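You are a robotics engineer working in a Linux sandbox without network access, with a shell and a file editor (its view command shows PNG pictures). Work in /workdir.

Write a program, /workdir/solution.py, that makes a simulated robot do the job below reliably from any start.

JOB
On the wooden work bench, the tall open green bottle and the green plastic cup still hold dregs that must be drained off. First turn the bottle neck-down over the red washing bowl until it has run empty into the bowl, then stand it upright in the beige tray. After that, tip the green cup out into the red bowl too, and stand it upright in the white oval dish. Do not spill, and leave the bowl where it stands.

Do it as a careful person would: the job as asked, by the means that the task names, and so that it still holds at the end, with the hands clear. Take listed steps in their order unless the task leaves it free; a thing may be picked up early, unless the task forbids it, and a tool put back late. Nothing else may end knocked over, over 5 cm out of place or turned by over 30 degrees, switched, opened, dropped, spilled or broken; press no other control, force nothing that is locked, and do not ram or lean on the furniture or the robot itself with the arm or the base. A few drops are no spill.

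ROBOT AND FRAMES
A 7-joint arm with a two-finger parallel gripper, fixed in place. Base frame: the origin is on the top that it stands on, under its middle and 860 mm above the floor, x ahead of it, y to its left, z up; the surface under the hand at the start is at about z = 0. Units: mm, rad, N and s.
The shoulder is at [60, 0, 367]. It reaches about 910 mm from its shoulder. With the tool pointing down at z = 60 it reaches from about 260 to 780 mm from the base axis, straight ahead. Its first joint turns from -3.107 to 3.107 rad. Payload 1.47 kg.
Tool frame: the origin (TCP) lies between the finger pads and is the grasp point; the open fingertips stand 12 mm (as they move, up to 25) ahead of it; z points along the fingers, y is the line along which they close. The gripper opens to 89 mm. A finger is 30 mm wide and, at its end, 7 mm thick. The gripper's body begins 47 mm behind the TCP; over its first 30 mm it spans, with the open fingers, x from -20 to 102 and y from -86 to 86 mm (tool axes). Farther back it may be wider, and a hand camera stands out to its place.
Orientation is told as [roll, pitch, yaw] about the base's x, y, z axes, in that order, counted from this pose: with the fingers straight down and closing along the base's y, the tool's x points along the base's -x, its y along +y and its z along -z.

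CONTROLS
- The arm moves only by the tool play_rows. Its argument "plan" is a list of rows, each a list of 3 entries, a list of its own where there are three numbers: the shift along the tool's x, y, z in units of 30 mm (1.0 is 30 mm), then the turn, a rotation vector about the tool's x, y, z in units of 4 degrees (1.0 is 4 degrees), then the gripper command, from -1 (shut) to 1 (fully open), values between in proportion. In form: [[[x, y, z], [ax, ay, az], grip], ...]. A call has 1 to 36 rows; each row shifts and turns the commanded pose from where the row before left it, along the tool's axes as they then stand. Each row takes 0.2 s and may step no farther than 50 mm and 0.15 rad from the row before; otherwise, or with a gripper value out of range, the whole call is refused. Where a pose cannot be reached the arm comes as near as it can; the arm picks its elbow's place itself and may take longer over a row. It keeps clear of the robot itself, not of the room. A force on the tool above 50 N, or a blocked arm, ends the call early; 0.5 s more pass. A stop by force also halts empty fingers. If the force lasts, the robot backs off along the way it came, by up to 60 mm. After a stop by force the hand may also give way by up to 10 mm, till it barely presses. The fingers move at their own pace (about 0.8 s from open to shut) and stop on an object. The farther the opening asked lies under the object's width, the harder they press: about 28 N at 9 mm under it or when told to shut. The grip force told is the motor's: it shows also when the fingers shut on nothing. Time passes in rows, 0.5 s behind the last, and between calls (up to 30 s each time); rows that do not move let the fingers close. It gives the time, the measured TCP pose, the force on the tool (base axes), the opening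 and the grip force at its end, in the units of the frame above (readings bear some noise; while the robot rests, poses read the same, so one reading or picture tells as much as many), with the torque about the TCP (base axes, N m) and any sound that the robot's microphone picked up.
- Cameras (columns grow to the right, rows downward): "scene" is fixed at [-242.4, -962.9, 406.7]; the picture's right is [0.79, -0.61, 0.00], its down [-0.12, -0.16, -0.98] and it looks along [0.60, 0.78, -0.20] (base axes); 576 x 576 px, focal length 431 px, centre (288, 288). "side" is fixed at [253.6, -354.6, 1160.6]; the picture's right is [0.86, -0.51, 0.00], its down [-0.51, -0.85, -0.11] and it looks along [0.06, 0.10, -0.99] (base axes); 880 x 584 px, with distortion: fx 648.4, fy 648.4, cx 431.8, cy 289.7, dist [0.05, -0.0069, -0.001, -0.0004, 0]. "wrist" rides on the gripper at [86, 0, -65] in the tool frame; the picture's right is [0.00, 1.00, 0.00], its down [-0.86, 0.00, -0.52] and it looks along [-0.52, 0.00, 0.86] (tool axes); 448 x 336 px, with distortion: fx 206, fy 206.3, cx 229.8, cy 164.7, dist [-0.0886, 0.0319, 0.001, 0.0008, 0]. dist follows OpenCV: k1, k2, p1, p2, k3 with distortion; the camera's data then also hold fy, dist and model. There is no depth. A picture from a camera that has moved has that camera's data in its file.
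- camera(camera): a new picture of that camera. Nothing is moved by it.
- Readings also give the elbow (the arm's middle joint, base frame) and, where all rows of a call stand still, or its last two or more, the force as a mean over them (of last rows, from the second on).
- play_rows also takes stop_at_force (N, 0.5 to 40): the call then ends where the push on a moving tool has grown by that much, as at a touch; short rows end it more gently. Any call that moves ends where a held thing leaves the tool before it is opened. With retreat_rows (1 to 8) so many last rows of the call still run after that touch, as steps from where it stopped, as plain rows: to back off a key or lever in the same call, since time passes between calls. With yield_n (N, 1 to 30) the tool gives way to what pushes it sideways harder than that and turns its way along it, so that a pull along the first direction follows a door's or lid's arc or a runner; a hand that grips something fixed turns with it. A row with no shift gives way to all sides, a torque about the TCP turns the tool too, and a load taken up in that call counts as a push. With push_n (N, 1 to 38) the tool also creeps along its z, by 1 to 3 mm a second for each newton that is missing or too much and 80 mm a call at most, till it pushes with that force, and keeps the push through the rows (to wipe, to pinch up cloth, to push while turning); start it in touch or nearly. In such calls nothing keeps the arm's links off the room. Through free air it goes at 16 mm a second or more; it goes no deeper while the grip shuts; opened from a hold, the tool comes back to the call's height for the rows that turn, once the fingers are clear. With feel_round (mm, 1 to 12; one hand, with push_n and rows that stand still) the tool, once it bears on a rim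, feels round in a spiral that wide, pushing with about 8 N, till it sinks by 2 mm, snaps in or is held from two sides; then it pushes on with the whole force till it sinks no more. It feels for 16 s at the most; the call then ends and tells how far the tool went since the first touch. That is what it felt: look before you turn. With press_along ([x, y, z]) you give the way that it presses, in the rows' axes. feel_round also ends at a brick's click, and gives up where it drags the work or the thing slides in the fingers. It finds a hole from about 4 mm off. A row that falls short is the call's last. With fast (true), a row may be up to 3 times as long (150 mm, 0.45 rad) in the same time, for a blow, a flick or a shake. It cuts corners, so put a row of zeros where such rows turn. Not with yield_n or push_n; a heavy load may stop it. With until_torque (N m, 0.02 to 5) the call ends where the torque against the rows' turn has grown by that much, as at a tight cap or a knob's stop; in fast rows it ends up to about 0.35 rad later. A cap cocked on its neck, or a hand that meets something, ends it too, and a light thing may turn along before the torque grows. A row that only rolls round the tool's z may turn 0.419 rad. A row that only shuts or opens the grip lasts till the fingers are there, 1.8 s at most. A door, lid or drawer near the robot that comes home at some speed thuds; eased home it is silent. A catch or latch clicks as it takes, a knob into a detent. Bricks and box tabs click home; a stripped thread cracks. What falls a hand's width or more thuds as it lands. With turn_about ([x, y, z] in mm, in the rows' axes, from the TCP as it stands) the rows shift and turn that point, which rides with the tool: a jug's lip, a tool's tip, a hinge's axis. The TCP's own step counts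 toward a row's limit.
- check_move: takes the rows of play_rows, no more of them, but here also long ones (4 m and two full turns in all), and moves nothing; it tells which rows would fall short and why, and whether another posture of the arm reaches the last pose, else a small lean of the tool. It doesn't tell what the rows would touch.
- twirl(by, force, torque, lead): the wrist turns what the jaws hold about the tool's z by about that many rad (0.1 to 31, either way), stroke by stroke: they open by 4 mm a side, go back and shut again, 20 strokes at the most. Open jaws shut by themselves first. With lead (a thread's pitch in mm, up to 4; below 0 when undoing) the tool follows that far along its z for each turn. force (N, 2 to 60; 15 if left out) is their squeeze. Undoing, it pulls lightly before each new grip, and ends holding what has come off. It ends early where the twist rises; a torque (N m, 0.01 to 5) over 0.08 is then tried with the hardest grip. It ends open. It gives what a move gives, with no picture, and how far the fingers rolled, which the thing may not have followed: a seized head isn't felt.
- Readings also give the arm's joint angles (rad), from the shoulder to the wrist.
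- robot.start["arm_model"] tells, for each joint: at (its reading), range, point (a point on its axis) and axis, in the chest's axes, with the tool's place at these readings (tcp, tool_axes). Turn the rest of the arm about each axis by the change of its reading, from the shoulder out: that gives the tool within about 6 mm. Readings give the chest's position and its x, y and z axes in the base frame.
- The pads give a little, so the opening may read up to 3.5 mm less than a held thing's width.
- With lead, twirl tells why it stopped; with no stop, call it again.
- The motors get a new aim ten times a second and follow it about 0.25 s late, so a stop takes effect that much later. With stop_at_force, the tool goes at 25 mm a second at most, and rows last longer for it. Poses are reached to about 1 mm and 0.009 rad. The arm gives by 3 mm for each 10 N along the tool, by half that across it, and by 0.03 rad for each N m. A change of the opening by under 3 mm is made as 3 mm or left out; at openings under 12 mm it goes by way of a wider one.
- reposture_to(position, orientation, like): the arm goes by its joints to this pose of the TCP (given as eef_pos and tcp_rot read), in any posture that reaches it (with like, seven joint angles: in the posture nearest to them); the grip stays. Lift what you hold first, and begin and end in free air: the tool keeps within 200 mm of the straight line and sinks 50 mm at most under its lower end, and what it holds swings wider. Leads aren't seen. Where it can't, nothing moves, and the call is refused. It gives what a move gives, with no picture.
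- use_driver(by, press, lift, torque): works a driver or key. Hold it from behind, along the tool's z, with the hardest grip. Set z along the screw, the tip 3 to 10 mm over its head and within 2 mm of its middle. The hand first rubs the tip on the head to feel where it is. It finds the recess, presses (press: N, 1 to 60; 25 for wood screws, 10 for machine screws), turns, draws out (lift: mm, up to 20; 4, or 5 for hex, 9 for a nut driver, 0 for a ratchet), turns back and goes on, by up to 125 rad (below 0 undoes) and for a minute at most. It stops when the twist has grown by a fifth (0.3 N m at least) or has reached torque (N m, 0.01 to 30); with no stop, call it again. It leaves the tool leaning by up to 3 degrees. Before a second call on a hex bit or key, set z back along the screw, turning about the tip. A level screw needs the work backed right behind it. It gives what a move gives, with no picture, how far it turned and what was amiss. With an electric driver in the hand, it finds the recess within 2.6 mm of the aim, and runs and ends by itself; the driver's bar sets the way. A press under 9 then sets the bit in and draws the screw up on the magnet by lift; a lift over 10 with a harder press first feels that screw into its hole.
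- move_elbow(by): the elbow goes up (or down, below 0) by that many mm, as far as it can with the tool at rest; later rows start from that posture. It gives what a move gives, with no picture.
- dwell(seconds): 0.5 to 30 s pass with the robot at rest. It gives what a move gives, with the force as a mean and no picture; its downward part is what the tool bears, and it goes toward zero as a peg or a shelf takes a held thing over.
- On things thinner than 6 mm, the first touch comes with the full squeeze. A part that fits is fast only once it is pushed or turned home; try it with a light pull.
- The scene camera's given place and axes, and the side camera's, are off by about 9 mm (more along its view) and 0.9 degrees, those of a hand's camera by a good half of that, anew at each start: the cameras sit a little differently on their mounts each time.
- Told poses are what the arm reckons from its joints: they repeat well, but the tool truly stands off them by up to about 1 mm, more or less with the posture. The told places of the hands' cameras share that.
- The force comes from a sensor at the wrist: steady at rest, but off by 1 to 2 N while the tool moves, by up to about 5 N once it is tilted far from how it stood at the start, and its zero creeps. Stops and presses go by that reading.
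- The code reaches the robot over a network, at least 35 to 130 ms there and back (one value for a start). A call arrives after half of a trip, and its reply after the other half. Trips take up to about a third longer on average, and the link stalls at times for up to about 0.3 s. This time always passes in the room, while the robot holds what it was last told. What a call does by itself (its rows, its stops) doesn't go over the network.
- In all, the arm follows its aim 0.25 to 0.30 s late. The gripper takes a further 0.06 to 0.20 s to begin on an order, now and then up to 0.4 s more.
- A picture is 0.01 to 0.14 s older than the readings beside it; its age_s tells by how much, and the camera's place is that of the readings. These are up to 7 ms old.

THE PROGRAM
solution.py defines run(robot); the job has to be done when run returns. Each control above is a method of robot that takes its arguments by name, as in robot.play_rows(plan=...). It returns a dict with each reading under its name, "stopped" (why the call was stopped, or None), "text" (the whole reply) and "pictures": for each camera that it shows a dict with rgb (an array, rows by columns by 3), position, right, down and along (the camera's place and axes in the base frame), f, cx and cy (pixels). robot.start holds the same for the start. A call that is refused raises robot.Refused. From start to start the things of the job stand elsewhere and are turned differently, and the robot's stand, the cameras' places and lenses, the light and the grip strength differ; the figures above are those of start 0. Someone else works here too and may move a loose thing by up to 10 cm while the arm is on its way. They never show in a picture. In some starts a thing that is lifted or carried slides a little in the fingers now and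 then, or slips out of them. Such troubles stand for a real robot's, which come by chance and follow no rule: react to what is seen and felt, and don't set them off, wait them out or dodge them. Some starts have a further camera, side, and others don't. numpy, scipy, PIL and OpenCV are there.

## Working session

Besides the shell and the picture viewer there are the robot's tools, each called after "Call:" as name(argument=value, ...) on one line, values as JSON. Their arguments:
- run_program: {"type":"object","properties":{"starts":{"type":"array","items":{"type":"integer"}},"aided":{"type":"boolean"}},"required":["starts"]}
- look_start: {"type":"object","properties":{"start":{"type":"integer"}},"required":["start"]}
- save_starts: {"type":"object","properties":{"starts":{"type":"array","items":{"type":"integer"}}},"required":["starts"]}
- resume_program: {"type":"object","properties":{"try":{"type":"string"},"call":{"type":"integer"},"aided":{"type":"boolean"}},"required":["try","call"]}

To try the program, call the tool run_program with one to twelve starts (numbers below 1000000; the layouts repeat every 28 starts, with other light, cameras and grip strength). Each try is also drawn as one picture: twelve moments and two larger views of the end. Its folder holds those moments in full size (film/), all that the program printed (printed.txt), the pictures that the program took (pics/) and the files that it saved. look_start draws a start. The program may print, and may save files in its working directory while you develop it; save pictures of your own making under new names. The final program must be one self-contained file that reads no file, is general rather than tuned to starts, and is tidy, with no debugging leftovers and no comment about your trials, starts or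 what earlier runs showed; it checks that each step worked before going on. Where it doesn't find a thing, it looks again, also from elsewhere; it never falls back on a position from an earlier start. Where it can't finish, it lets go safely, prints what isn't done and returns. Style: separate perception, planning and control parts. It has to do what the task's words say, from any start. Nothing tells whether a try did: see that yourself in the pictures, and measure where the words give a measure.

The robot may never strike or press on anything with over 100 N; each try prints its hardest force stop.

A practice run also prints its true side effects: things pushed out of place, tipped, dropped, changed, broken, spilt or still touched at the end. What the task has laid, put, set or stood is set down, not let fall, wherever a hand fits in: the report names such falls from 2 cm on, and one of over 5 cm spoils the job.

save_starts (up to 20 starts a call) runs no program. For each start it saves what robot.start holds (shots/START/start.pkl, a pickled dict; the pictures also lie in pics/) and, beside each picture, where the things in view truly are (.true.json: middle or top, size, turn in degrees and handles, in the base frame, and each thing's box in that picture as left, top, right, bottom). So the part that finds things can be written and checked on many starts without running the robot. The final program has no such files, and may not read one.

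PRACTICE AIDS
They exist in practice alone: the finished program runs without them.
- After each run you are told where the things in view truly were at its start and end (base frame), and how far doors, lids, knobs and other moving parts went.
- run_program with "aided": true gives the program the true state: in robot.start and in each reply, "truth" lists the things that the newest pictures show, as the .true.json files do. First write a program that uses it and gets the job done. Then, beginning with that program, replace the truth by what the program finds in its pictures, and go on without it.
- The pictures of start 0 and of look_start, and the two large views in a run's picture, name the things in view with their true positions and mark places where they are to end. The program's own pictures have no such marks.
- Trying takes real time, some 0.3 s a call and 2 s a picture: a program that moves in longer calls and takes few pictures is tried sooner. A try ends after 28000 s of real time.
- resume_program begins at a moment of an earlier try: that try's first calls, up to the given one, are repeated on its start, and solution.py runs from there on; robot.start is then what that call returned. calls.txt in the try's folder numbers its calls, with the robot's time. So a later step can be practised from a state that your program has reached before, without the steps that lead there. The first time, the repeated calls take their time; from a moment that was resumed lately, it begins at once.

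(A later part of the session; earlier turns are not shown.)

```bash
cd /workdir; ls; wc -l parts/*.py; cat dev/stub.py; cat parts/6_plan.py
```

```text
crops.py
dev
mont.py
parts
parts_v013
pics
runs
shots
solution.py
start0
tabl.py
v
  116 parts/1_geometry.py
   86 parts/2_shapes.py
  121 parts/3_arm.py
  579 parts/4_perception.py
  206 parts/5_space.py
  299 parts/6_plan.py
   81 parts/7_control.py
  311 parts/8_job.py
 1799 total
import sys; sys.path.insert(0,'/workdir/dev')
def run(robot):
    import harness
    harness.run(robot)
# ======================================================================================
# Planning: the job's movements
# ======================================================================================

@dataclass(frozen=True)
class Grasps:
    """A family of grasps. The hand comes from the side, with the fingers pitched down."""
    width: float
    height: float    # at which the fingers cross the thing's axis
    short: float     # how far the grasp point stays short of that axis
    run_up: float
    bearings: tuple  # against the thing's length
    pitches: tuple
    rolls: tuple = (0.0,)  # 0: the camera is on top
    skew_cost: float = 0.0


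def around(count):
    return tuple(np.arange(count) * 2 * np.pi / count)


BODY_GRASPS = {
    "bottle": Grasps(68.0, 146.0, 6.0, 90.0, tuple(np.add.outer(around(2), np.arange(-2, 3) * 0.12).flat),
                     (0.0, 0.17, 0.33), around(2), 30.0),
    "cup": Grasps(68.0, 46.0, 9.0, 80.0, around(24), (0.45, 0.62, 0.8, 0.98)),
}
NECK_GRASPS = Grasps(30.0, 250.0, 4.0, 65.0, around(18), (0.35, 0.7, 1.05, 1.4))
EMPTYING_TILTS = {"bottle": (2.85, 2.6), "cup": (2.15, 1.95)}
FLOWING_TILT = {"bottle": 1.45, "cup": 0.9}
HOVER = 55.0       # a thing is checked at this height above its place
NEAR = 45.0        # within this distance a thing is over its place
FREE_AIR = 290.0   # the hand comes down to a grasp from this height


def line(first, last, count):
    """Poses along straight lines (many at once), without their beginnings."""
    part = np.linspace(0.0, 1.0, count + 1)[1:, None]
    spin = Rotation.from_matrix(np.swapaxes(first[:, :3, :3], -1, -2) @ last[:, :3, :3]).as_rotvec()
    turns = Rotation.from_rotvec((part * spin[:, None]).reshape(-1, 3)).as_matrix()
    return transform(first[:, None, :3, :3] @ turns.reshape(len(first), count, 3, 3),
                     first[:, None, :3, 3] + part * (last - first)[:, None, :3, 3])


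def arc(first, last, count):
    """Like a line, but curving round the arm's column."""
    def about_column(angles):
        return standing(*SHOULDER[:2], angles) @ standing(*-SHOULDER[:2], 0.0)

    swing = wrap(bearing(last[:, :3, 3] - SHOULDER) - bearing(first[:, :3, 3] - SHOULDER))
    return (about_column(np.outer(swing, np.linspace(0.0, 1.0, count + 1)[1:]))
            @ line(first, about_column(-swing) @ last, count))


def raised(poses, heights):
    return shifted(poses, np.asarray(heights)[..., None] * UP)


def backed_off(tools, distance):
    return tools @ transform(position=-distance * UP)


class Ways:
    """Many ways of doing the job, as arrays with one entry for each way."""

    def __init__(self, **arrays):
        self.__dict__.update(arrays)

    def __len__(self):
        return len(self.cost)

    def pick(self, index):
        return Ways(**{key: array[index] for key, array in vars(self).items()})

    def branch(self, most=None, random=None, **choices):
        """Each way with each combination of further choices, or a sample that favours cheap ways."""
        index, *values = combinations(np.arange(len(self)), *choices.values())
        kept = slice(None)
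        if most:
            kept = np.argsort(self.cost[index] - 1.5 * random.gumbel(size=len(index)))[:most]
        return Ways(**{**vars(self.pick(index[kept])),
                       **{key: value[kept] for key, value in zip(choices, values)}})

    def cheapest(self, count, *kinds):
        """The cheapest ways, taking turns between ways that differ in `kinds`."""
        order = np.argsort(self.cost)
        if kinds and len(self):
            kind = np.unique(np.c_[kinds].round(1), axis=0, return_inverse=True)[1].ravel()[order]
            by_kind = np.argsort(kind, kind="stable")
            rank = np.empty(len(order))
            rank[by_kind] = np.arange(len(order)) - np.searchsorted(kind[by_kind], kind[by_kind])
            order = order[np.argsort(self.cost[order] + 1.5 * rank)]
        return self.pick(order[:count])

    def best(self):
        return self.pick(np.argmin(self.cost)) if len(self) else None

    @property
    def facing(self):
        """The fingers' bearing in the held thing's frame."""
        return bearing(self.grip[..., 2, :3])


class Planner:
    """Searches for ways to take, empty and set down a thing that the arm can follow."""

    def __init__(self, space, random):
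        self.space, self.arm, self.scene, self.random = space, space.arm, space.scene, random

    def _trace(self, ways, stage, path, touched=None, carried=None, least=LEAST_ROOM):
        """Those ways whose tool can follow their path, at its end. The path is kept as `stage`."""
        arm, joints, alive = self.arm, ways.joints, np.arange(len(ways))
        trail = np.zeros(path.shape[:2] + (7,))
        effort, slack = np.zeros(len(ways)), np.full(len(ways), np.inf)
        before, allowed = arm.tool(joints), np.minimum(arm.slack(joints) - 0.03, 0.0)
        for k in range(path.shape[1]):
            goals = path[alive, k]
            moved = joints + arm.step(joints, goals)
            moved += arm.step(moved, goals)
            distance, angle = gap(before, goals)
            change = np.abs(moved - joints).max(-1)
            gearing = change / (distance / 150.0 + angle + 0.01)
            effort[alive] += 0.25 * change * np.maximum(gearing, 1.0) ** 1.5
            slack[alive] = np.minimum(slack[alive], arm.slack(moved))
            trail[alive, k] = moved
            good = (slack[alive] > allowed[alive]) & (gearing < 6.5) & arm.reaches(moved, goals)
            alive, joints, before = alive[good], moved[good], goals[good]
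        room = np.full(len(ways), np.inf)
        for k in reversed(range(path.shape[1])):
            room[alive] = np.minimum(room[alive], self.space.room(
                trail[alive, k], touched, carried, ways.grip[alive] if carried else None))
            alive = alive[room[alive] > least]
        cost = ways.cost + effort + tightness(room) + 40.0 * np.maximum(0.3 - slack, 0.0) ** 2
        return Ways(**{**vars(ways), "joints": trail[:, -1], "cost": cost, stage: path}).pick(alive)

    @staticmethod
    def _with_grasps(ways, grasps):
        ways = ways.branch(skew=grasps.bearings, pitch=grasps.pitches, roll=grasps.rolls)
        hand = backed_off(transform(turn(2, ways.skew) @ turn(1, ways.pitch) @ FINGERS_SIDEWAYS
                                    @ turn(2, ways.roll), grasps.height * UP), grasps.short)
        ways.grip, ways.grasp = inverse(hand), ways.place @ hand
        ways.ready = backed_off(ways.grasp, grasps.run_up)
        ways.cost = ways.cost + grasps.skew_cost * wrap(ways.skew, np.pi) ** 2 + 0.5 * ways.roll
        return ways

    def approach(self, name, grasps, places, tries):
        """Ways to a grasp of the thing standing at these places, from any posture above it."""
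        ways = self._with_grasps(Ways(place=places, origin=np.arange(len(places)),
                                      cost=np.zeros(len(places))), grasps)
        wrists = backed_off(ways.grasp, 170.0)[:, :3, 3]
        ways = ways.pick(np.linalg.norm(wrists - SHOULDER, axis=1) < 790.0).branch(attempt=np.arange(tries))
        ways.joints, reached = self.arm.solve(self.arm.guesses(ways.ready, self.random), ways.ready)
        ways = ways.pick(reached & (self.arm.slack(ways.joints) > 0.05))
        ways.own_cost = ways.cost
        over = raised(ways.ready, np.maximum(FREE_AIR - ways.ready[:, 2, 3], 40.0))
        ways = self._trace(ways, "descend", line(ways.ready, over, 6))
        ways.posture, ways.cost = ways.joints, ways.own_cost
        return self._close_in(ways, name, grasps)

    def approach_from(self, name, grasps, joints):
        """Ways to a grasp that go on from the present posture."""
        ways = Ways(place=self.scene.things[name][None], cost=np.zeros(1), joints=joints[None])
        ways = self._with_grasps(ways, grasps)
        distance, angle = gap(self.arm.tool(joints), ways.ready)
        ways.cost, ways.posture = ways.cost + 3.0 * angle, ways.joints
        return self._close_in(ways.pick((distance < 400.0) & (angle < 0.8)), name, grasps)

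    def _close_in(self, ways, name, grasps):
        ways = self._trace(ways, "descend", line(self.arm.tool(ways.joints), ways.ready, 7))
        ways = self._trace(ways, "reach", line(ways.ready, ways.grasp, 3), touched=name, least=4.0)
        return self._trace(ways, "lift", line(ways.grasp, raised(ways.grasp, HOVER), 2),
                           touched=name, least=3.0)

    @staticmethod
    def holding(joints, grip):
        return Ways(joints=joints[None], grip=grip[None], cost=np.zeros(1))

    def _carry(self, ways, stage, name, goals, levels):
        """Up, over and down to where the thing has these poses, its foot at one of these levels."""
        ways.goal = goals
        ways = ways.branch(level=levels)
        first, last = self.arm.tool(ways.joints), ways.goal @ inverse(ways.grip)
        here = first @ ways.grip
        foot = here[:, 2, 3]
        far = np.linalg.norm((ways.goal - here)[:, :2, 3], axis=1) > NEAR
        level = np.maximum(ways.level * far, np.minimum(foot, ways.goal[:, 2, 3]))
        ways.cost = ways.cost + 0.004 * level
        up = raised(first, np.maximum(level - foot, 0.0))
        down = raised(last, np.maximum(level - ways.goal[:, 2, 3], 0.0))
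        path = np.concatenate([line(first, up, 3), arc(up, down, 12), line(down, last, 3)], 1)
        return self._trace(ways, stage, path, carried=name)

    def to_bowl(self, ways, name):
        """Ways on to where the thing hangs upright over the bowl."""
        ways = ways.branch(azimuth=around(24))
        x, y, z = self.scene.things["bowl"][:3, 3]
        goals = standing(x, y, ways.azimuth - ways.facing, z + SHAPES["bowl"].height + HOVER)
        return self._carry(ways, "carry", name, goals, (130.0, 280.0))

    def pour(self, ways, name, most):
        """Ways on through the tipping and back: the lip over the bowl, as low as the hand allows."""
        shape, bowl = SHAPES[name], self.scene.things["bowl"][:3, 3]
        ways = ways.branch(most, self.random, tilt=EMPTYING_TILTS[name], extra=(0.0, 30.0, 60.0),
                           side=np.radians([-110, -90, -70, -50, -30, 30, 50, 70, 90, 110]))
        tilts = np.outer(ways.tilt, np.linspace(0.0, 1.0, 17))
        lip_way = (ways.azimuth + ways.side)[:, None]
        poses = transform(turn(2, lip_way) @ turn(1, tilts) @ turn(2, -(ways.facing + ways.side))[:, None])
        ways.lip = shape.rings[-1][1] * heading(ways.facing + ways.side) + shape.height * UP
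        aims = bowl - 12.0 * heading(lip_way)
        poses = shifted(poses, aims - apply(poses, ways.lip[:, None, None])[:, :, 0])
        tools = poses @ inverse(ways.grip)[:, None]
        hand = self.arm.links == HAND
        balls, radii = apply(tools, self.arm.centres[hand]), self.arm.radii[hand]
        own, own_radii = carried_balls(name, poses)
        lowest = np.minimum((balls[..., 2] - radii).min(-1), (own[..., 2] - own_radii).min(-1))
        rise = bowl[2] + SHAPES["bowl"].height + 25.0 + ways.extra[:, None] - lowest
        flowing = tilts > FLOWING_TILT[name]
        under = np.linalg.norm((balls - aims[:, :, None])[..., :2], axis=-1) < radii + 8.0
        wet = (under & (balls[..., 2] < bowl[2]) & flowing[..., None]).any((1, 2))
        ways.tipping, ways.fall = raised(tools, rise), (rise * flowing).max(1)
        ways.cost = ways.cost + 0.04 * (ways.fall - 110.0) + 5.0 * (EMPTYING_TILTS[name][0] - ways.tilt)
        ways = ways.pick(~wet)
        ways = self._trace(ways, "line_up", line(self.arm.tool(ways.joints), ways.tipping[:, 0], 2),
                           carried=name)
        ways.upright = ways.joints
        ways = self._trace(ways, "tipping", ways.tipping, carried=name)
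        ways.joints = ways.upright
        return ways

    def to_place(self, ways, name, spots, levels=(110.0, 280.0), effort=1):
        """Ways on to stand the thing at one of these spots (x, y, z, cost), and back from it."""
        ways = ways.branch(spot=np.arange(len(spots)), leaving=around(24 * effort))
        x, y, z, cost = spots[ways.spot].T
        ways.cost = ways.cost + cost
        ways.end = standing(x, y, bearing(spots[ways.spot, :3] - SHOULDER) + ways.leaving - ways.facing, z)
        return self.let_go(self._carry(ways, "transfer", name, raised(ways.end, HOVER), levels), name)

    def let_go(self, ways, name):
        """Ways on, down to the pose `end` and back from the thing standing there."""
        with self.space.supposing(name, None):
            ways = self._trace(ways, "lower", line(self.arm.tool(ways.joints), ways.end @ inverse(ways.grip), 2),
                               least=3.0)
            last = ways.end @ inverse(ways.grip)
            away = backed_off(last, 75.0)
            path = np.concatenate([line(last, away, 3), line(away, raised(away, 110.0), 3)], 1)
            return self._trace(ways, "retreat", path, least=3.0)

    def spots(self, name):
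        """Where in its destination the thing may stand."""
        base = DESTINATIONS[name]
        offsets = np.array([0.0, -35.0, 35.0] if base == "tray" else [0.0])
        spots = apply(self.scene.things[base], np.outer(offsets, [1, 0, 0]) + SHAPES[base].floor * UP)
        return np.c_[spots, np.abs(offsets) / 30.0]

    def finishing(self, ways, name, full, effort=1):
        """Ways on from holding the thing to the end, by way of the bowl if it is full."""
        def kinds(ways):
            return ways.facing, ways.grip[:, 0, 2], ways.joints[:, 6].round() // 2

        if full:
            ways = self.to_bowl(ways.cheapest(50 * effort, *kinds(ways)), name)
            ways = self.pour(ways, name, 4000 * effort)
        return self.to_place(ways.cheapest(20, *kinds(ways)), name, self.spots(name), effort=effort)

    def free_spots(self, name, count=8):
        """Clear places on the bench near the thing, at which it may stand for a moment."""
        scene, here = self.scene, self.scene.things[name][:3, 3]
        points = scene.place(*combinations(np.arange(230.0, 800.0, 45.0),
                                           max(scene.clutter.front + 75.0, -70.0) + np.arange(0, 200, 35)))
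        with self.space.supposing(name, None):
            room = self.space.distance(points + 40.0 * UP, bench=False) - 45.0
        reach = np.linalg.norm(points - SHOULDER * [1, 1, 0], axis=1)
        cost = (np.linalg.norm(points - here, axis=1) / 150.0 + 3.0 * np.maximum(1 - room / 80.0, 0) ** 2
                + ((reach - 450.0) / 220.0) ** 2)
        order = [index for index in np.argsort(cost) if room[index] > 20.0][:count]
        return np.r_[np.c_[points, cost][order], [[*here[:2], 0.0, 0.0]]]

    def setting_aside(self, ways, name, effort=1):
        """Ways on from holding the thing to stand it on the bench."""
        return self.to_place(ways.cheapest(25, ways.facing), name, self.free_spots(name),
                             (HOVER, 130.0, 280.0), effort)

    def turning(self, ways, name, full, effort=1):
        """Ways on from holding the thing, to stand it where a new grasp leads to the end."""
        ways, grasps = self.setting_aside(ways, name, effort), BODY_GRASPS[name]
        if SHAPES[name].round:
            ways = ways.cheapest(6, ways.spot)
        else:
            ways = ways.cheapest(70, ways.spot, np.round(wrap(bearing(ways.end[:, :3, 0]), np.pi) / 0.3))
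            grasps = replace(grasps, bearings=around(2))
        places = standing(*ways.end[:, :2, 3].T, bearing(ways.end[:, :3, 0]))
        with self.space.supposing(name, None):
            after = self.approach(name, grasps, places, 4)
            after.cost = after.cost + 0.5 * ways.cost[after.origin]
            after = self.finishing(after, name, full)
        ways = ways.pick(after.origin)
        ways.cost = after.cost + 0.5 * ways.cost
        return ways
```

```bash
cd /workdir; cat parts/7_control.py parts/8_job.py
```

```text
# ======================================================================================
# Control
# ======================================================================================

class Driver:
    """Moves the robot and keeps its latest readings."""

    ROWS = 36

    def __init__(self, robot, arm):
        self.robot, self.arm = robot, arm
        self.grip = 1.0
        self._note(robot.start)

    def _note(self, reply):
        self.reply = reply
        self.joints = np.array(reply["joint angles"])
        self.opening = reply["opening"]
        self.pose = transform(Rotation.from_euler("xyz", reply["tcp_rot"]).as_matrix() @ FINGERS_DOWN,
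                              reply["eef_pos"])
        return reply.get("stopped")

    def picture(self, camera):
        return self.robot.camera(camera=camera)["pictures"][camera]

    def wait(self, seconds):
        """Rests, and tells the mean force on the tool."""
        self._note(self.robot.dwell(seconds=seconds))
        return np.array(self.reply.get("mean force", self.reply["force"]))

        self.grip = 2.0 * opening / FULL_OPENING - 1.0
        self._note(self.robot.play_rows(plan=[[[0, 0, 0], [0, 0, 0], self.grip]] * 3))

    def follow(self, path, speed=110.0, spin=0.45, **guards):
        """Takes the tool through these poses, easing in and out. Tells why it stopped, if it did."""
        path = np.concatenate([self.pose[None], path])
        distance, angle = gap(path[:-1], path[1:])
        clock = np.r_[0.0, np.cumsum(np.maximum(distance / speed, angle / spin) / 0.2 + 1e-9)]
        calls = int(np.ceil(clock[-1] / (self.ROWS - 4)))
        for begin, end in itertools.pairwise(np.linspace(0.0, clock[-1], calls + 1)):
            rank = np.arange(1, int(np.ceil(end - begin)) + 4)
            pace = np.minimum(np.minimum(rank, rank[::-1]) / 4.0, 1.0)
            rows, last = [], self.pose
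            for moment in begin + (end - begin) * np.cumsum(pace) / pace.sum():
                index = min(np.searchsorted(clock, moment), len(clock) - 1)
                part = (moment - clock[index - 1]) / (clock[index] - clock[index - 1])
                pose = blend(path[index - 1], path[index], part)
                step, last = inverse(last) @ pose, pose
                rows.append([(step[:3, 3] / 30.0).tolist(),
                             (np.degrees(rotation_vector(step[:3, :3])) / 4.0).tolist(), self.grip])
            stopped = self._note(self.robot.play_rows(plan=rows, **guards))
            if stopped:
                return stopped
            distance, angle = gap(self.pose, last)
            if distance > 10.0 or angle > 0.06:
                return "the tool fell short"
        return None

    def travel(self, route, stride=0.7):
        """Goes by the joints, in short stages so that the arm keeps to the route."""
        for goal in route:
            first = self.joints
            stages = int(np.ceil((np.abs(goal - first) / [1, 1, 1, 1, 1.3, 1.3, 2]).max() / stride))
            for posture in np.linspace(first, goal, stages + 1)[1:]:
                tool = self.arm.tool(posture)
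                angles = Rotation.from_matrix(tool[:3, :3] @ FINGERS_DOWN).as_euler("xyz")
                try:
                    stopped = self._note(self.robot.reposture_to(
                        position=tool[:3, 3].tolist(), orientation=angles.tolist(),
                        like=posture.tolist()))
                except self.robot.Refused as refusal:
                    return f"refused: {refusal}"
                if stopped:
                    return stopped
                astray = np.linalg.norm(self.arm.balls(self.joints) - self.arm.balls(posture), axis=1)
                if astray.max() > 30.0:
                    return "the arm took another posture"
        return None


# ======================================================================================
# The job
# ======================================================================================

# Looks over the bench: (target, eye) as (along, back, up), and the camera's spin against the bench.
SURVEY_LOOKS = (((400, 0, 40), (350, 0, 560), 0.0), ((760, 70, 40), (700, 40, 540), np.pi / 2),
                ((520, 110, 40), (520, -300, 450), None), ((380, 60, 40), (620, 120, 500), None))
SQUEEZE = {"bottle": 14.0, "cup": 10.0}  # how far under the width the fingers are told to close
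MOST_STEPS = 40


class Setback(Trouble):
    """A step went wrong in a way that a new look at one thing, and a new attempt, may mend."""

    def __init__(self, reason, doubted=None):
        super().__init__(reason)
        self.doubted = doubted


class Job:
    """Does the steps in their order, and checks each before going on."""

    def __init__(self, robot):
        self.robot, self.arm = robot, Arm(robot.start)
        self.driver, self.observer = Driver(robot, self.arm), Observer(self.arm, robot.start["pictures"])
        self.scene = self.observer.scene
        self.space, random = Space(self.arm, self.scene), np.random.default_rng(0)
        self.router, self.planner = Router(self.space, random), Planner(self.space, random)
        self.cameras = [camera for camera, palette in self.observer.palettes.items()
                        if camera == "wrist" or not palette.poor]
        self.held, self.grasps = None, None
        self.emptied = set()

    # ---- moving

    def move(self, path, **pace):
        """Follows a path to its end, with what the hand holds."""
        stopped = self.driver.follow(path, **pace)
        self.check_hold(stopped)
        if stopped:
            raise Setback(stopped)

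    def check_hold(self, stopped):
        if self.held and stopped:
            self.driver.wait(1.0)
        if self.held and self.driver.opening < self.grasps.width - 7.0:
            name, self.held = self.held.name, None
            raise Setback(f"the {name} has left the fingers", name)

    def go_to(self, find_route):
        """Follows a route, and asks for a new one whenever the arm has left it."""
        for _ in range(5):
            route = find_route(self.driver.joints)
            if route is None:
                return False
            if not self.driver.travel(route):
                return True
        return False

    def rise(self):
        """Takes the empty hand straight up, out from among the things."""
        lowest = (self.arm.balls(self.driver.joints)[:, 2] - self.arm.radii)[self.arm.links == HAND].min()
        if lowest < TALLEST:
            self.driver.follow([raised(self.driver.pose, TALLEST + 20.0 - lowest)])

    # ---- looking

    def views(self, cameras=("wrist",)):
        return [self.observer.view(camera, self.driver.picture(camera), self.driver.joints,
                                   self.driver.opening) for camera in cameras]

    def view_from(self, target, eye, spin=None):
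        """Looks from there, and with the fixed cameras too if the hand's is poor."""
        self.go_to(lambda joints: self.router.to_view(joints, target, eye, spin))
        return self.views(self.cameras if self.observer.palettes["wrist"].poor else ["wrist"])

    def survey(self):
        scene, driver = self.scene, self.driver
        views = [self.observer.view(camera, self.robot.start["pictures"][camera], driver.joints, driver.opening)
                 for camera in self.observer.palettes]
        self.observer.find_bench(views)
        views = [view for view in views if view.camera in self.cameras]
        if driver.opening < FULL_OPENING - 3.0:
            driver.set_grip(FULL_OPENING)
        self.rise()
        for target, eye, spin in SURVEY_LOOKS:
            views += self.view_from(scene.place(*target), scene.place(*eye),
                                    None if spin is None else bearing(scene.along) + spin)
            if not scene.wall_known:
                self.observer.find_wall(views)
        for name in self.observer.survey(views):
            views += self.look_for(name)
        self.observer.map_clutter(views)

    def look_for(self, name):
        """Looks at a thing's place from above, and over the whole bench if need be. Gives the views."""
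        scene, views = self.scene, []
        known = [scene.things[name][:3, 3] * [1, 1, 0]] * 2 if name in scene.things else []
        for index, place in enumerate(known + [scene.place(along, 60.0) for along in (300, 550, 800)]):
            offset = scene.place(90.0 if index % 2 else -90.0, -140.0 if index % 2 else -20.0, 480.0)
            views += self.view_from(place + 60.0 * UP, place + offset)
            if index and self.observer.locate(name, views, place, 400.0):
                return views
        raise Trouble(f"the {name} is not to be found")

    def check(self, needed=None, cameras=None):
        """Updates the scene and the grip from new pictures, and gives the hand camera's view."""
        views, held = self.views(cameras or self.cameras), self.held
        if held:
            self.held = Held(held.name, self.observer.in_hand(held.name, views, self.driver.pose, held.pose))
        shifts = {name: self.observer.follow(name, views) for name in SHAPES
                  if not (held and name == held.name)}
        if needed and shifts[needed] is None:
            raise Setback(f"the {needed} is not where it was", needed)
        return views[0]

    def is_in_place(self, name):
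        things, base = self.scene.things, DESTINATIONS[name]
        x, y, z = (inverse(things[base]) @ things[name])[:3, 3]
        _, length, width, _ = SHAPES[base].rings[-1]
        return (not (self.held and self.held.name == name) and abs(x) < length - 35.0 and abs(y) < width - 25.0
                and abs(z - SHAPES[base].floor) < 12.0 and lean(things[name]) < 0.2)

    # ---- taking

    def plan_taking(self, name):
        """The best grasp family and way; the bottle may first have to be turned by its neck."""
        planner, full, place = self.planner, name not in self.emptied, self.scene.things[name][None]
        for effort in (1, 3):
            grasps = BODY_GRASPS[name]
            way = planner.finishing(planner.approach(name, grasps, place, 12 * effort), name, full, effort).best()
            if name == "bottle" and (way is None or way.cost > 16.0):
                other = planner.turning(planner.approach(name, NECK_GRASPS, place, 5 * effort), name, full).best()
                if other is not None and (way is None or other.cost + 4.0 < way.cost):
                    grasps, way = NECK_GRASPS, other
            if way is not None:
                return grasps, way
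        raise Trouble(f"the arm has no way to take the {name}")

    def take(self, name):
        """Grasps and lifts the thing."""
        planner, driver, full = self.planner, self.driver, name not in self.emptied
        grasps, way = self.plan_taking(name)
        posture = way.posture
        if not self.go_to(lambda joints: self.router.route(joints, posture)):
            raise Setback(f"the arm did not get to the {name}")
        self.check(name)
        ways = planner.approach_from(name, grasps, driver.joints)
        way = self.best_way(planner.turning if grasps is NECK_GRASPS else planner.finishing, ways, name, full)
        if way is None:
            raise Setback(f"no way leads to the {name} from here", name)
        self.move(way.descend)
        for distance in (0.55 * grasps.run_up, 0.0):
            self.check(name, ["wrist"])
            if self.observer.shift(name, way.place) > 15.0:
                raise Setback(f"the {name} has been moved", name)
            place = self.scene.things[name]
            if SHAPES[name].round:
                place = transform(way.place[:3, :3], place[:3, 3])
            self.move([backed_off(place @ inverse(way.grip), distance)], speed=60.0)
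        driver.set_grip(grasps.width - SQUEEZE[name])
        if abs(driver.opening - grasps.width) > 6.0:
            raise Setback(f"the fingers missed the {name}", name)
        grip = inverse(driver.pose) @ place
        grip[1, 3] = way.grip[1, 3]
        self.held, self.grasps = Held(name, grip), grasps
        self.observer.note_grip(name, *self.views(), driver.pose, grip)
        self.move([raised(driver.pose, HOVER)], speed=60.0)

    # ---- pouring and placing

    @staticmethod
    def best_way(plan, *arguments):
        for effort in (1, 3):
            way = plan(*arguments, effort=effort).best()
            if way is not None:
                return way
        return None

    def holding(self):
        return self.planner.holding(self.driver.joints, self.held.pose)

    def go_on(self, name):
        """Looks, plans and does the next step with the thing in the hand."""
        full, by_neck = name not in self.emptied, self.grasps is NECK_GRASPS
        target = "bowl" if full else DESTINATIONS[name]
        view = self.check(None if by_neck else target)
        way = None if by_neck else self.best_way(self.planner.finishing, self.holding(), name, full)
        if way is None:
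            self.set_aside(self.best_way(self.planner.turning, self.holding(), name, full))
            return
        path = way.carry if full else way.transfer
        if np.linalg.norm(((path[-1] - self.driver.pose) @ self.held.pose)[:2, 3]) > NEAR:
            sights = (self.observer.sights(target, view, self.driver.pose, self.held, path)
                      & (gap(self.driver.pose, path)[0] > 100.0))
            self.move(path[:np.nonzero(sights)[0][-1] + 1] if sights.any() else path)
        elif full:
            self.pour(name, way)
        else:
            self.move(path)
            self.set_down(name, way.end, target)

    def pour(self, name, way):
        """Tips the thing over the bowl until it has run empty, and rights it again."""
        driver, tipping = self.driver, way.tipping
        flowing = np.searchsorted(np.linspace(0.0, way.tilt, len(tipping)), FLOWING_TILT[name] - 0.2)
        self.move(np.concatenate([way.carry, way.line_up]))
        try:
            self.move(tipping[:flowing])
            self.check()
            lips = apply(tipping[flowing:] @ self.held.pose, way.lip[None])[:, 0]
            if np.linalg.norm((lips - self.scene.things["bowl"][:3, 3])[:, :2], axis=1).max() > NEAR:
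                raise Setback(f"the {name} is not well over the bowl")
            self.move(tipping[flowing:], speed=60.0, spin=0.25)
            self.wait_until_drained()
            if lean(driver.pose @ self.held.pose) > way.tilt - 0.25:
                self.emptied.add(name)
        finally:
            self.move(tipping[np.argmin(gap(driver.pose, tipping)[1])::-1])

    def wait_until_drained(self):
        """Holds still until the load no longer gets lighter."""
        forces = [self.driver.wait(2.5)[2] for _ in range(3)]
        while forces[-1] - forces[-3] > 0.05 and len(forces) < 20:
            forces.append(self.driver.wait(2.5)[2])
        self.check_hold(None)

    def set_aside(self, way):
        """Stands the held thing on the bench."""
        name = self.held.name
        if way is None:
            raise Trouble(f"the arm has no way to go on with the {name}")
        self.move(way.transfer, speed=80.0)
        self.check()
        self.set_down(name, way.end)

    def set_down(self, name, place, base=None):
        """Lowers the held thing by feel onto its place, lets go and backs off."""
        driver = self.driver
        tool = place @ inverse(self.held.pose)
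        self.move([raised(tool, HOVER)], speed=60.0)
        driver.follow([raised(tool, 12.0)], speed=25.0, stop_at_force=4.0)
        for force in (2.5, 4.0):
            stopped = driver.follow([raised(tool, -14.0)], speed=12.0, stop_at_force=force)
            self.check_hold(stopped)
            height = driver.pose[2, 3] - tool[2, 3]
            if stopped and height < 4.0:
                break
        if not stopped or height > 10.0:
            self.move([raised(tool, HOVER)], speed=60.0)
            raise Setback(f"the {name} did not come to stand", base)
        self.observer.expect(name, driver.pose @ self.held.pose)
        self.held = None
        driver.set_grip(FULL_OPENING)
        away = backed_off(driver.pose, 75.0)
        self.move([away], speed=70.0)
        self.check(name)
        self.move([raised(away, 110.0)])

    # ---- the whole

    def free_hand(self):
        """Stands what the hand holds on the bench, or else just opens it, and takes it clear."""
        if self.held:
            self.set_aside(self.best_way(self.planner.setting_aside, self.holding(), self.held.name))
        self.driver.set_grip(FULL_OPENING)
        self.rise()

    def drain(self, name):
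        """Empties the thing and stands it in its place, going on from where each setback leaves it."""
        doubted = None
        for _ in range(MOST_STEPS):
            try:
                if doubted:
                    self.free_hand()
                    self.look_for(doubted)
                    doubted = None
                elif self.held:
                    self.go_on(name)
                elif name in self.emptied and self.is_in_place(name):
                    return
                else:
                    self.take(name)
            except Setback as setback:
                print(f"Trying again: {setback}.")
                doubted = setback.doubted or (None if self.held else name)
        raise Trouble(f"too many attempts with the {name} failed")

    def left_undone(self):
        return ([f"empty the {name}" for name in DESTINATIONS if name not in self.emptied]
                + [f"stand the {name} in the {base}" for name, base in DESTINATIONS.items()
                   if not (name in self.emptied and self.is_in_place(name))])


def run(robot):
    job = Job(robot)
    try:
        job.survey()
        for _ in range(3):
            for name in DESTINATIONS:
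                job.drain(name)
            job.check()
            if not job.left_undone():
                return
    except (Trouble, robot.Refused) as trouble:
        print(f"Stopped: {trouble}.")
    try:
        job.free_hand()
    except (Trouble, robot.Refused) as trouble:
        print(f"Could not let go safely: {trouble}.")
    print(f"Not done: {', '.join(job.left_undone()) or 'a last check'}.")
```

```bash
cd /workdir; cat parts/1_geometry.py parts/2_shapes.py parts/3_arm.py
```

```text
"""Drain the green bottle and the green cup into the red bowl, then put each in its place.

Parts: geometry, shapes, the arm's model, perception, planning, control and the job itself.
Lengths are in mm, angles in rad, and poses are 4 x 4 matrices in the base frame.
"""
import contextlib
import itertools
from dataclasses import dataclass, field, replace

import cv2
import numpy as np
from scipy import ndimage, optimize
from scipy.spatial.transform import Rotation


class Trouble(Exception):
    """A step could not be done."""


# ======================================================================================
# Geometry
# ======================================================================================

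UP = np.array([0.0, 0.0, 1.0])
FINGERS_DOWN = np.diag([-1.0, 1.0, -1.0])


def transform(rotation=np.eye(3), position=np.zeros(3)):
    """Poses from rotations and positions; leading axes broadcast."""
    rotation, position = np.asarray(rotation, float), np.asarray(position, float)
    poses = np.zeros(np.broadcast_shapes(rotation.shape[:-2], position.shape[:-1]) + (4, 4))
    poses[..., :3, :3], poses[..., :3, 3], poses[..., 3, 3] = rotation, position, 1.0
    return poses


def inverse(poses):
    back = np.swapaxes(poses[..., :3, :3], -1, -2)
    return transform(back, -(back @ poses[..., :3, 3:])[..., 0])


def apply(poses, points):
    """Points (n x 3) carried by one or many poses."""
    return points @ np.swapaxes(poses[..., :3, :3], -1, -2) + poses[..., None, :3, 3]


def shifted(poses, offset):
    return transform(position=offset) @ poses


def turn(axis, angle):
    """Rotations about the coordinate axis of that number."""
    cos, sin = np.cos(angle), np.sin(angle)
    i, j = (axis + 1) % 3, (axis + 2) % 3
    out = np.zeros(np.shape(angle) + (3, 3))
    out[..., axis, axis] = 1.0
    out[..., i, i], out[..., i, j], out[..., j, i], out[..., j, j] = cos, -sin, sin, cos
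    return out


def rotation_vector(rotations):
    r = rotations
    axis = 0.5 * np.stack([r[..., 2, 1] - r[..., 1, 2], r[..., 0, 2] - r[..., 2, 0],
                           r[..., 1, 0] - r[..., 0, 1]], -1)
    sin = np.linalg.norm(axis, axis=-1, keepdims=True)
    cos = 0.5 * (np.trace(r, axis1=-2, axis2=-1)[..., None] - 1.0)
    return axis * np.arctan2(sin, cos) / np.maximum(sin, 1e-9)


def nudged(pose, change):
    """The pose after a shift (3 numbers) and a turn (3 numbers) in its own axes."""
    return pose @ transform(cv2.Rodrigues(np.array(change[3:], float))[0], change[:3])


def blend(first, last, part):
    """The pose that lies this part of the way from one pose to another."""
    step = inverse(first) @ last
    return nudged(first, part * np.r_[step[:3, 3], rotation_vector(step[:3, :3])])


def gap(first, last):
    """Distance and angle between poses."""
    step = inverse(first) @ last
    return (np.linalg.norm(step[..., :3, 3], axis=-1),
            np.linalg.norm(rotation_vector(step[..., :3, :3]), axis=-1))


def unit(vectors):
    return vectors / np.maximum(np.linalg.norm(vectors, axis=-1, keepdims=True), 1e-9)


def wrap(angle, period=2 * np.pi):
    return (angle + period / 2) % period - period / 2


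def bearing(vectors):
    return np.arctan2(vectors[..., 1], vectors[..., 0])


def heading(angle):
    return np.stack([np.cos(angle), np.sin(angle), np.zeros(np.shape(angle))], -1)


def lean(poses):
    """Angle between a pose's z axis and the vertical."""
    return np.arccos(np.clip(poses[..., 2, 2], -1.0, 1.0))


def standing(x, y, yaw, z=0.0):
    return transform(turn(2, yaw), np.stack(np.broadcast_arrays(x, y, z), -1))


def combinations(*choices):
    """One array for each list of choices, together holding all their combinations."""
    return [grid.ravel() for grid in np.meshgrid(*choices, indexing="ij")]


# ======================================================================================
# Shapes of the things
# ======================================================================================

@dataclass(frozen=True)
class Shape:
    """A thing in its own frame: origin under its middle, x along its length, z up."""
    colour: str
    rings: tuple        # sections (z, half length, half width, squareness), from the bottom up
    probes: tuple       # where its colour is to be seen or not: (ring, growth, weight)
    blocks: tuple       # its room: (half length, half width, corner radius, height)
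    balls: tuple = ()   # its room when carried: (x, y, z, radius)
    floor: float = 0.0  # height at which something stands in it
    waists: tuple = ()  # rings that part it into convex pieces
    error: float = 0.5  # how far its outline may lie off these rings
    label: tuple = (0.0, 0.0)  # heights between which it may show white

    @property
    def height(self):
        return self.rings[-1][0]

    @property
    def round(self):
        return all(length == width for _, length, width, _ in self.rings)

    def ring(self, index, count=48, grow=0.0):
        z, length, width, squareness = self.rings[index]
        x, y, _ = heading(np.arange(count) * 2 * np.pi / count).T
        scale = (np.abs(x) ** squareness + np.abs(y) ** squareness) ** (-1 / squareness)
        return np.c_[(length + grow) * x * scale, (width + grow) * y * scale, np.full(count, z)]

    def on_label(self, points):
        return (points[:, 2] > self.label[0]) & (points[:, 2] < self.label[1])

    def pieces(self):
        """Points on each of its convex pieces."""
        cuts = (0, *self.waists, len(self.rings) - 1)
        return [np.concatenate([self.ring(index) for index in range(first, last + 1)])
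                for first, last in itertools.pairwise(cuts)]


SHAPES = {
    "bowl": Shape("red", rings=((0, 81.5, 81.5, 2), (79, 116, 116, 2)),
                  probes=((1, -12, 1.0), (1, 14, -0.6)), blocks=((117, 117, 117, 82),)),
    "bottle": Shape("green",
                    rings=((0, 40, 31, 2.7), (5, 43, 34, 2.7), (165, 43, 34, 2.7),
                           (180, 37.5, 29, 2.7), (200, 27.5, 23.3, 2.4), (218, 18.7, 18.2, 2.1),
                           (227, 14.5, 14.5, 2), (245, 14.5, 14.5, 2)),
                    probes=((1, -12, 0.3), (3, -10, 0.3), (4, -9, 0.2), (6, -6, 0.2)),
                    blocks=((44, 35, 26, 185), (35, 28, 24, 215), (19, 19, 19, 264)),
                    balls=((23, 14, 16, 22), (23, -14, 16, 22), (-23, 14, 16, 22), (-23, -14, 16, 22),
                           (0, 0, 55, 45), (0, 0, 90, 45), (0, 0, 125, 45), (0, 0, 160, 44),
                           (0, 0, 200, 31), (0, 0, 236, 20)),
                    waists=(6,), label=(25.0, 165.0)),
    "cup": Shape("green",
                 rings=((0, 27.3, 27.3, 2), (66, 33.3, 33.3, 2), (68.5, 35.7, 35.7, 2), (70, 35.7, 35.7, 2)),
                 probes=((0, -5, 0.4), (3, -6, 0.6), (3, 12, -0.5)),
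                 blocks=((36, 36, 36, 71),),
                 balls=((0, 0, 25, 33), (16, 16, 60, 16), (16, -16, 60, 16), (-16, 16, 60, 16),
                        (-16, -16, 60, 16), (0, 0, 48, 35)),
                 waists=(1,), error=0.8),
    "dish": Shape("white", rings=((30, 30, 20, 2), (51, 70.4, 50.8, 2)),
                  probes=((1, -8, 0.7), (1, -30, 0.3), (1, 10, -0.9)),
                  blocks=((71, 51, 48, 54),), floor=33.0),
    "tray": Shape("rim", rings=((0, 104, 64, 14), (35, 110.7, 70.8, 14)),
                  probes=((1, 0, 1.3), (1, -20, -0.8)), blocks=((114, 74, 15, 36),), floor=5.0,
                  error=2.0),
}
DESTINATIONS = {"bottle": "tray", "cup": "dish"}
TALLEST = 275.0  # nothing on the bench stands higher


@dataclass
class Scene:
    """What is known of the bench and the things on it."""
    along: np.ndarray = None  # along the bench, from the robot towards the things
    back: np.ndarray = None   # towards the wall
    wall_known: bool = False  # if not, the wall may lie on either side
    things: dict = field(default_factory=dict)  # name: pose
    clutter: object = None    # everything else on the bench

    def place(self, along, back, z=0.0):
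        along, back, z = (np.asarray(part, float)[..., None] for part in (along, back, z))
        return along * self.along + back * self.back + z * UP


# ======================================================================================
# The arm's model
# ======================================================================================

SHOULDER = np.array([60.0, 0.0, 367.0])
HAND_CAMERA = transform(np.array([[0, 1, 0], [-0.856, 0, -0.517], [-0.517, 0, 0.856]]).T,
                        [86.0, 0.0, -65.0])
FINGERS_SIDEWAYS = np.array([[0.0, 0.0, 1.0], [0.0, -1.0, 0.0], [1.0, 0.0, 0.0]])
FULL_OPENING = 89.0
HAND = 7

# Capsules (link, end, end, radius). Links 1 to 6 are given in the base frame with all joints
# at zero, the hand in the tool frame.
CAPSULES = [
    (1, (60, 0, 310), (60, 68, 320), 49), (1, (60, 68, 367), (60, 68, 367), 49),
    (2, (60, 68, 420), (60, 68, 485), 49), (2, (60, 10, 490), (60, 0, 560), 48),
    (3, (70, 5, 600), (112, 22, 660), 48),
    (4, (112, -60, 660), (35, -60, 735), 49), (4, (35, -5, 735), (35, 0, 810), 47),
    (5, (35, 0, 850), (35, -44, 915), 45), (5, (35, -48, 958), (35, -48, 1002), 45),
    (6, (35, 16, 1002), (-36, 0, 1000), 49), (6, (0, 0, 1030), (-41, 0, 1045), 43),
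    (6, (-41, 0, 1085), (-41, 0, 1085), 42),
    (HAND, (0, -17, -130), (0, -17, -97), 40), (HAND, (0, 17, -130), (0, 17, -97), 40),
    (HAND, (0, -32, -68), (0, 32, -68), 25), (HAND, (-38, 0, -110), (-38, 0, -88), 27),
    (HAND, (45, 0, -113), (68, 0, -98), 12), (HAND, (93, 0, -77), (93, 0, -77), 21),
    (HAND, (0, -66, -63), (0, -66, -63), 23), (HAND, (0, 66, -63), (0, 66, -63), 23),
    (HAND, (0, -53, -36), (0, -46, 2), 17), (HAND, (0, 53, -36), (0, 46, 2), 17),
]
# The stand: the plate's corners, and upright posts (x, y, radius, height).
PLATE = np.array([[-138.0, -138.0, 0.0], [142.0, 218.0, 102.0]])
COLUMN = (60.0, 0.0, 56.0, 300.0)
MAST = (-100.0, 170.0, 40.0, 1200.0)


class Arm:
    """Kinematics and a ball model of the arm, for many postures at once."""

    def __init__(self, start):
        model = start["arm_model"]
        chest = np.array(start["chest position"]).round()
        tool = transform(Rotation.from_matrix(np.array(model["tool_axes"]).T).as_matrix(),
                         chest + model["tcp"])
        undo, twists = np.eye(4), []
        for angle, point, axis in zip(model["at"], model["point"], model["axis"]):
            point = apply(undo, (chest + point)[None])[0]
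            axis = undo[:3, :3] @ unit(np.array(axis))
            twist = np.zeros((4, 4))
            twist[:3, :3], twist[:3, 3] = np.cross(np.eye(3), axis), np.cross(point, axis)
            twists.append(twist)
            undo = self._spin(twist, np.array(-angle)) @ undo
        self.twists, self.tool_at_zero = np.array(twists), undo @ tool
        self.axes = self.twists[:, [2, 0, 1], [1, 2, 0]]
        self.points = np.cross(self.axes, self.twists[:, :3, 3])
        self.range = np.array(model["range"])
        self.limits = self.range + [0.07, -0.07]
        self.limits[3] = 0.62, 3.0  # the elbow neither stretched nor quite folded
        balls = []
        for link, first, last, radius in CAPSULES:
            count = 1 + int(np.ceil(np.linalg.norm(np.subtract(last, first)) / (1.1 * radius)))
            balls += [(link, *centre, radius) for centre in np.linspace(first, last, count)]
        balls = np.array(balls)
        self.links, self.centres, self.radii = balls[:, 0].astype(int), balls[:, 1:4], balls[:, 4]

    @staticmethod
    def _spin(twist, angles):
        angles = angles[..., None, None]
        return np.eye(4) + np.sin(angles) * twist + (1 - np.cos(angles)) * (twist @ twist)

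    def frames(self, joints):
        """Poses of links 1 to 6 (against the zero posture) and of the tool."""
        frames = [self._spin(self.twists[0], joints[..., 0])]
        for i in range(1, 7):
            frames.append(frames[-1] @ self._spin(self.twists[i], joints[..., i]))
        frames[-1] = frames[-1] @ self.tool_at_zero
        return frames

    def tool(self, joints):
        return self.frames(joints)[-1]

    def balls(self, joints):
        return np.concatenate([apply(frame, self.centres[self.links == i + 1])
                               for i, frame in enumerate(self.frames(joints))], -2)

    def _error(self, tool, goals):
        spin = rotation_vector(goals[..., :3, :3] @ np.swapaxes(tool[..., :3, :3], -1, -2))
        return np.concatenate([(goals[..., :3, 3] - tool[..., :3, 3]) / 400.0, spin], -1)

    def step(self, joints, goals, damping=1e-4):
        """The least change of the joints that takes the tool to nearby goals."""
        frames = self.frames(joints)
        carriers = np.stack([frames[0]] + frames[:-1], -3)
        axes = (carriers[..., :3, :3] @ self.axes[..., None])[..., 0]
        points = (carriers[..., :3, :3] @ self.points[..., None])[..., 0] + carriers[..., :3, 3]
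        levers = frames[-1][..., None, :3, 3] - points
        columns = np.concatenate([np.cross(axes, levers) / 400.0, axes], -1)
        square = np.swapaxes(columns, -1, -2) @ columns + damping * np.eye(6)
        return (columns @ np.linalg.solve(square, self._error(frames[-1], goals)[..., None]))[..., 0]

    def reaches(self, joints, goals):
        return np.abs(self._error(self.tool(joints), goals)).max(-1) < 0.003

    def solve(self, joints, goals, rounds=30):
        """Postures for the goals, from these first guesses, and which of them succeeded."""
        for _ in range(rounds):
            step = self.step(joints, goals, 3e-3)
            step *= np.minimum(1.0, 0.5 / (np.abs(step).max(-1, keepdims=True) + 1e-9))
            joints = np.clip(joints + step, *self.limits.T)
        return joints, self.reaches(joints, goals)

    def guesses(self, goals, random):
        """Random elbow-up postures that face the goals."""
        joints = random.uniform([-1.3, -0.7, -0.5, 1.0, -3.0, -1.4, -3.0],
                                [1.3, 1.1, 0.5, 2.6, 3.0, 2.2, 3.0], (len(goals), 7))
        joints[:, 2] -= joints[:, 0]
        joints[:, 0] += bearing(goals[:, :3, 3] - SHOULDER)
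        return np.clip(joints, *self.limits.T)

    def slack(self, joints):
        """How far the joint nearest to a limit is from it."""
        return np.minimum(joints - self.limits[:, 0], self.limits[:, 1] - joints).min(-1)
```

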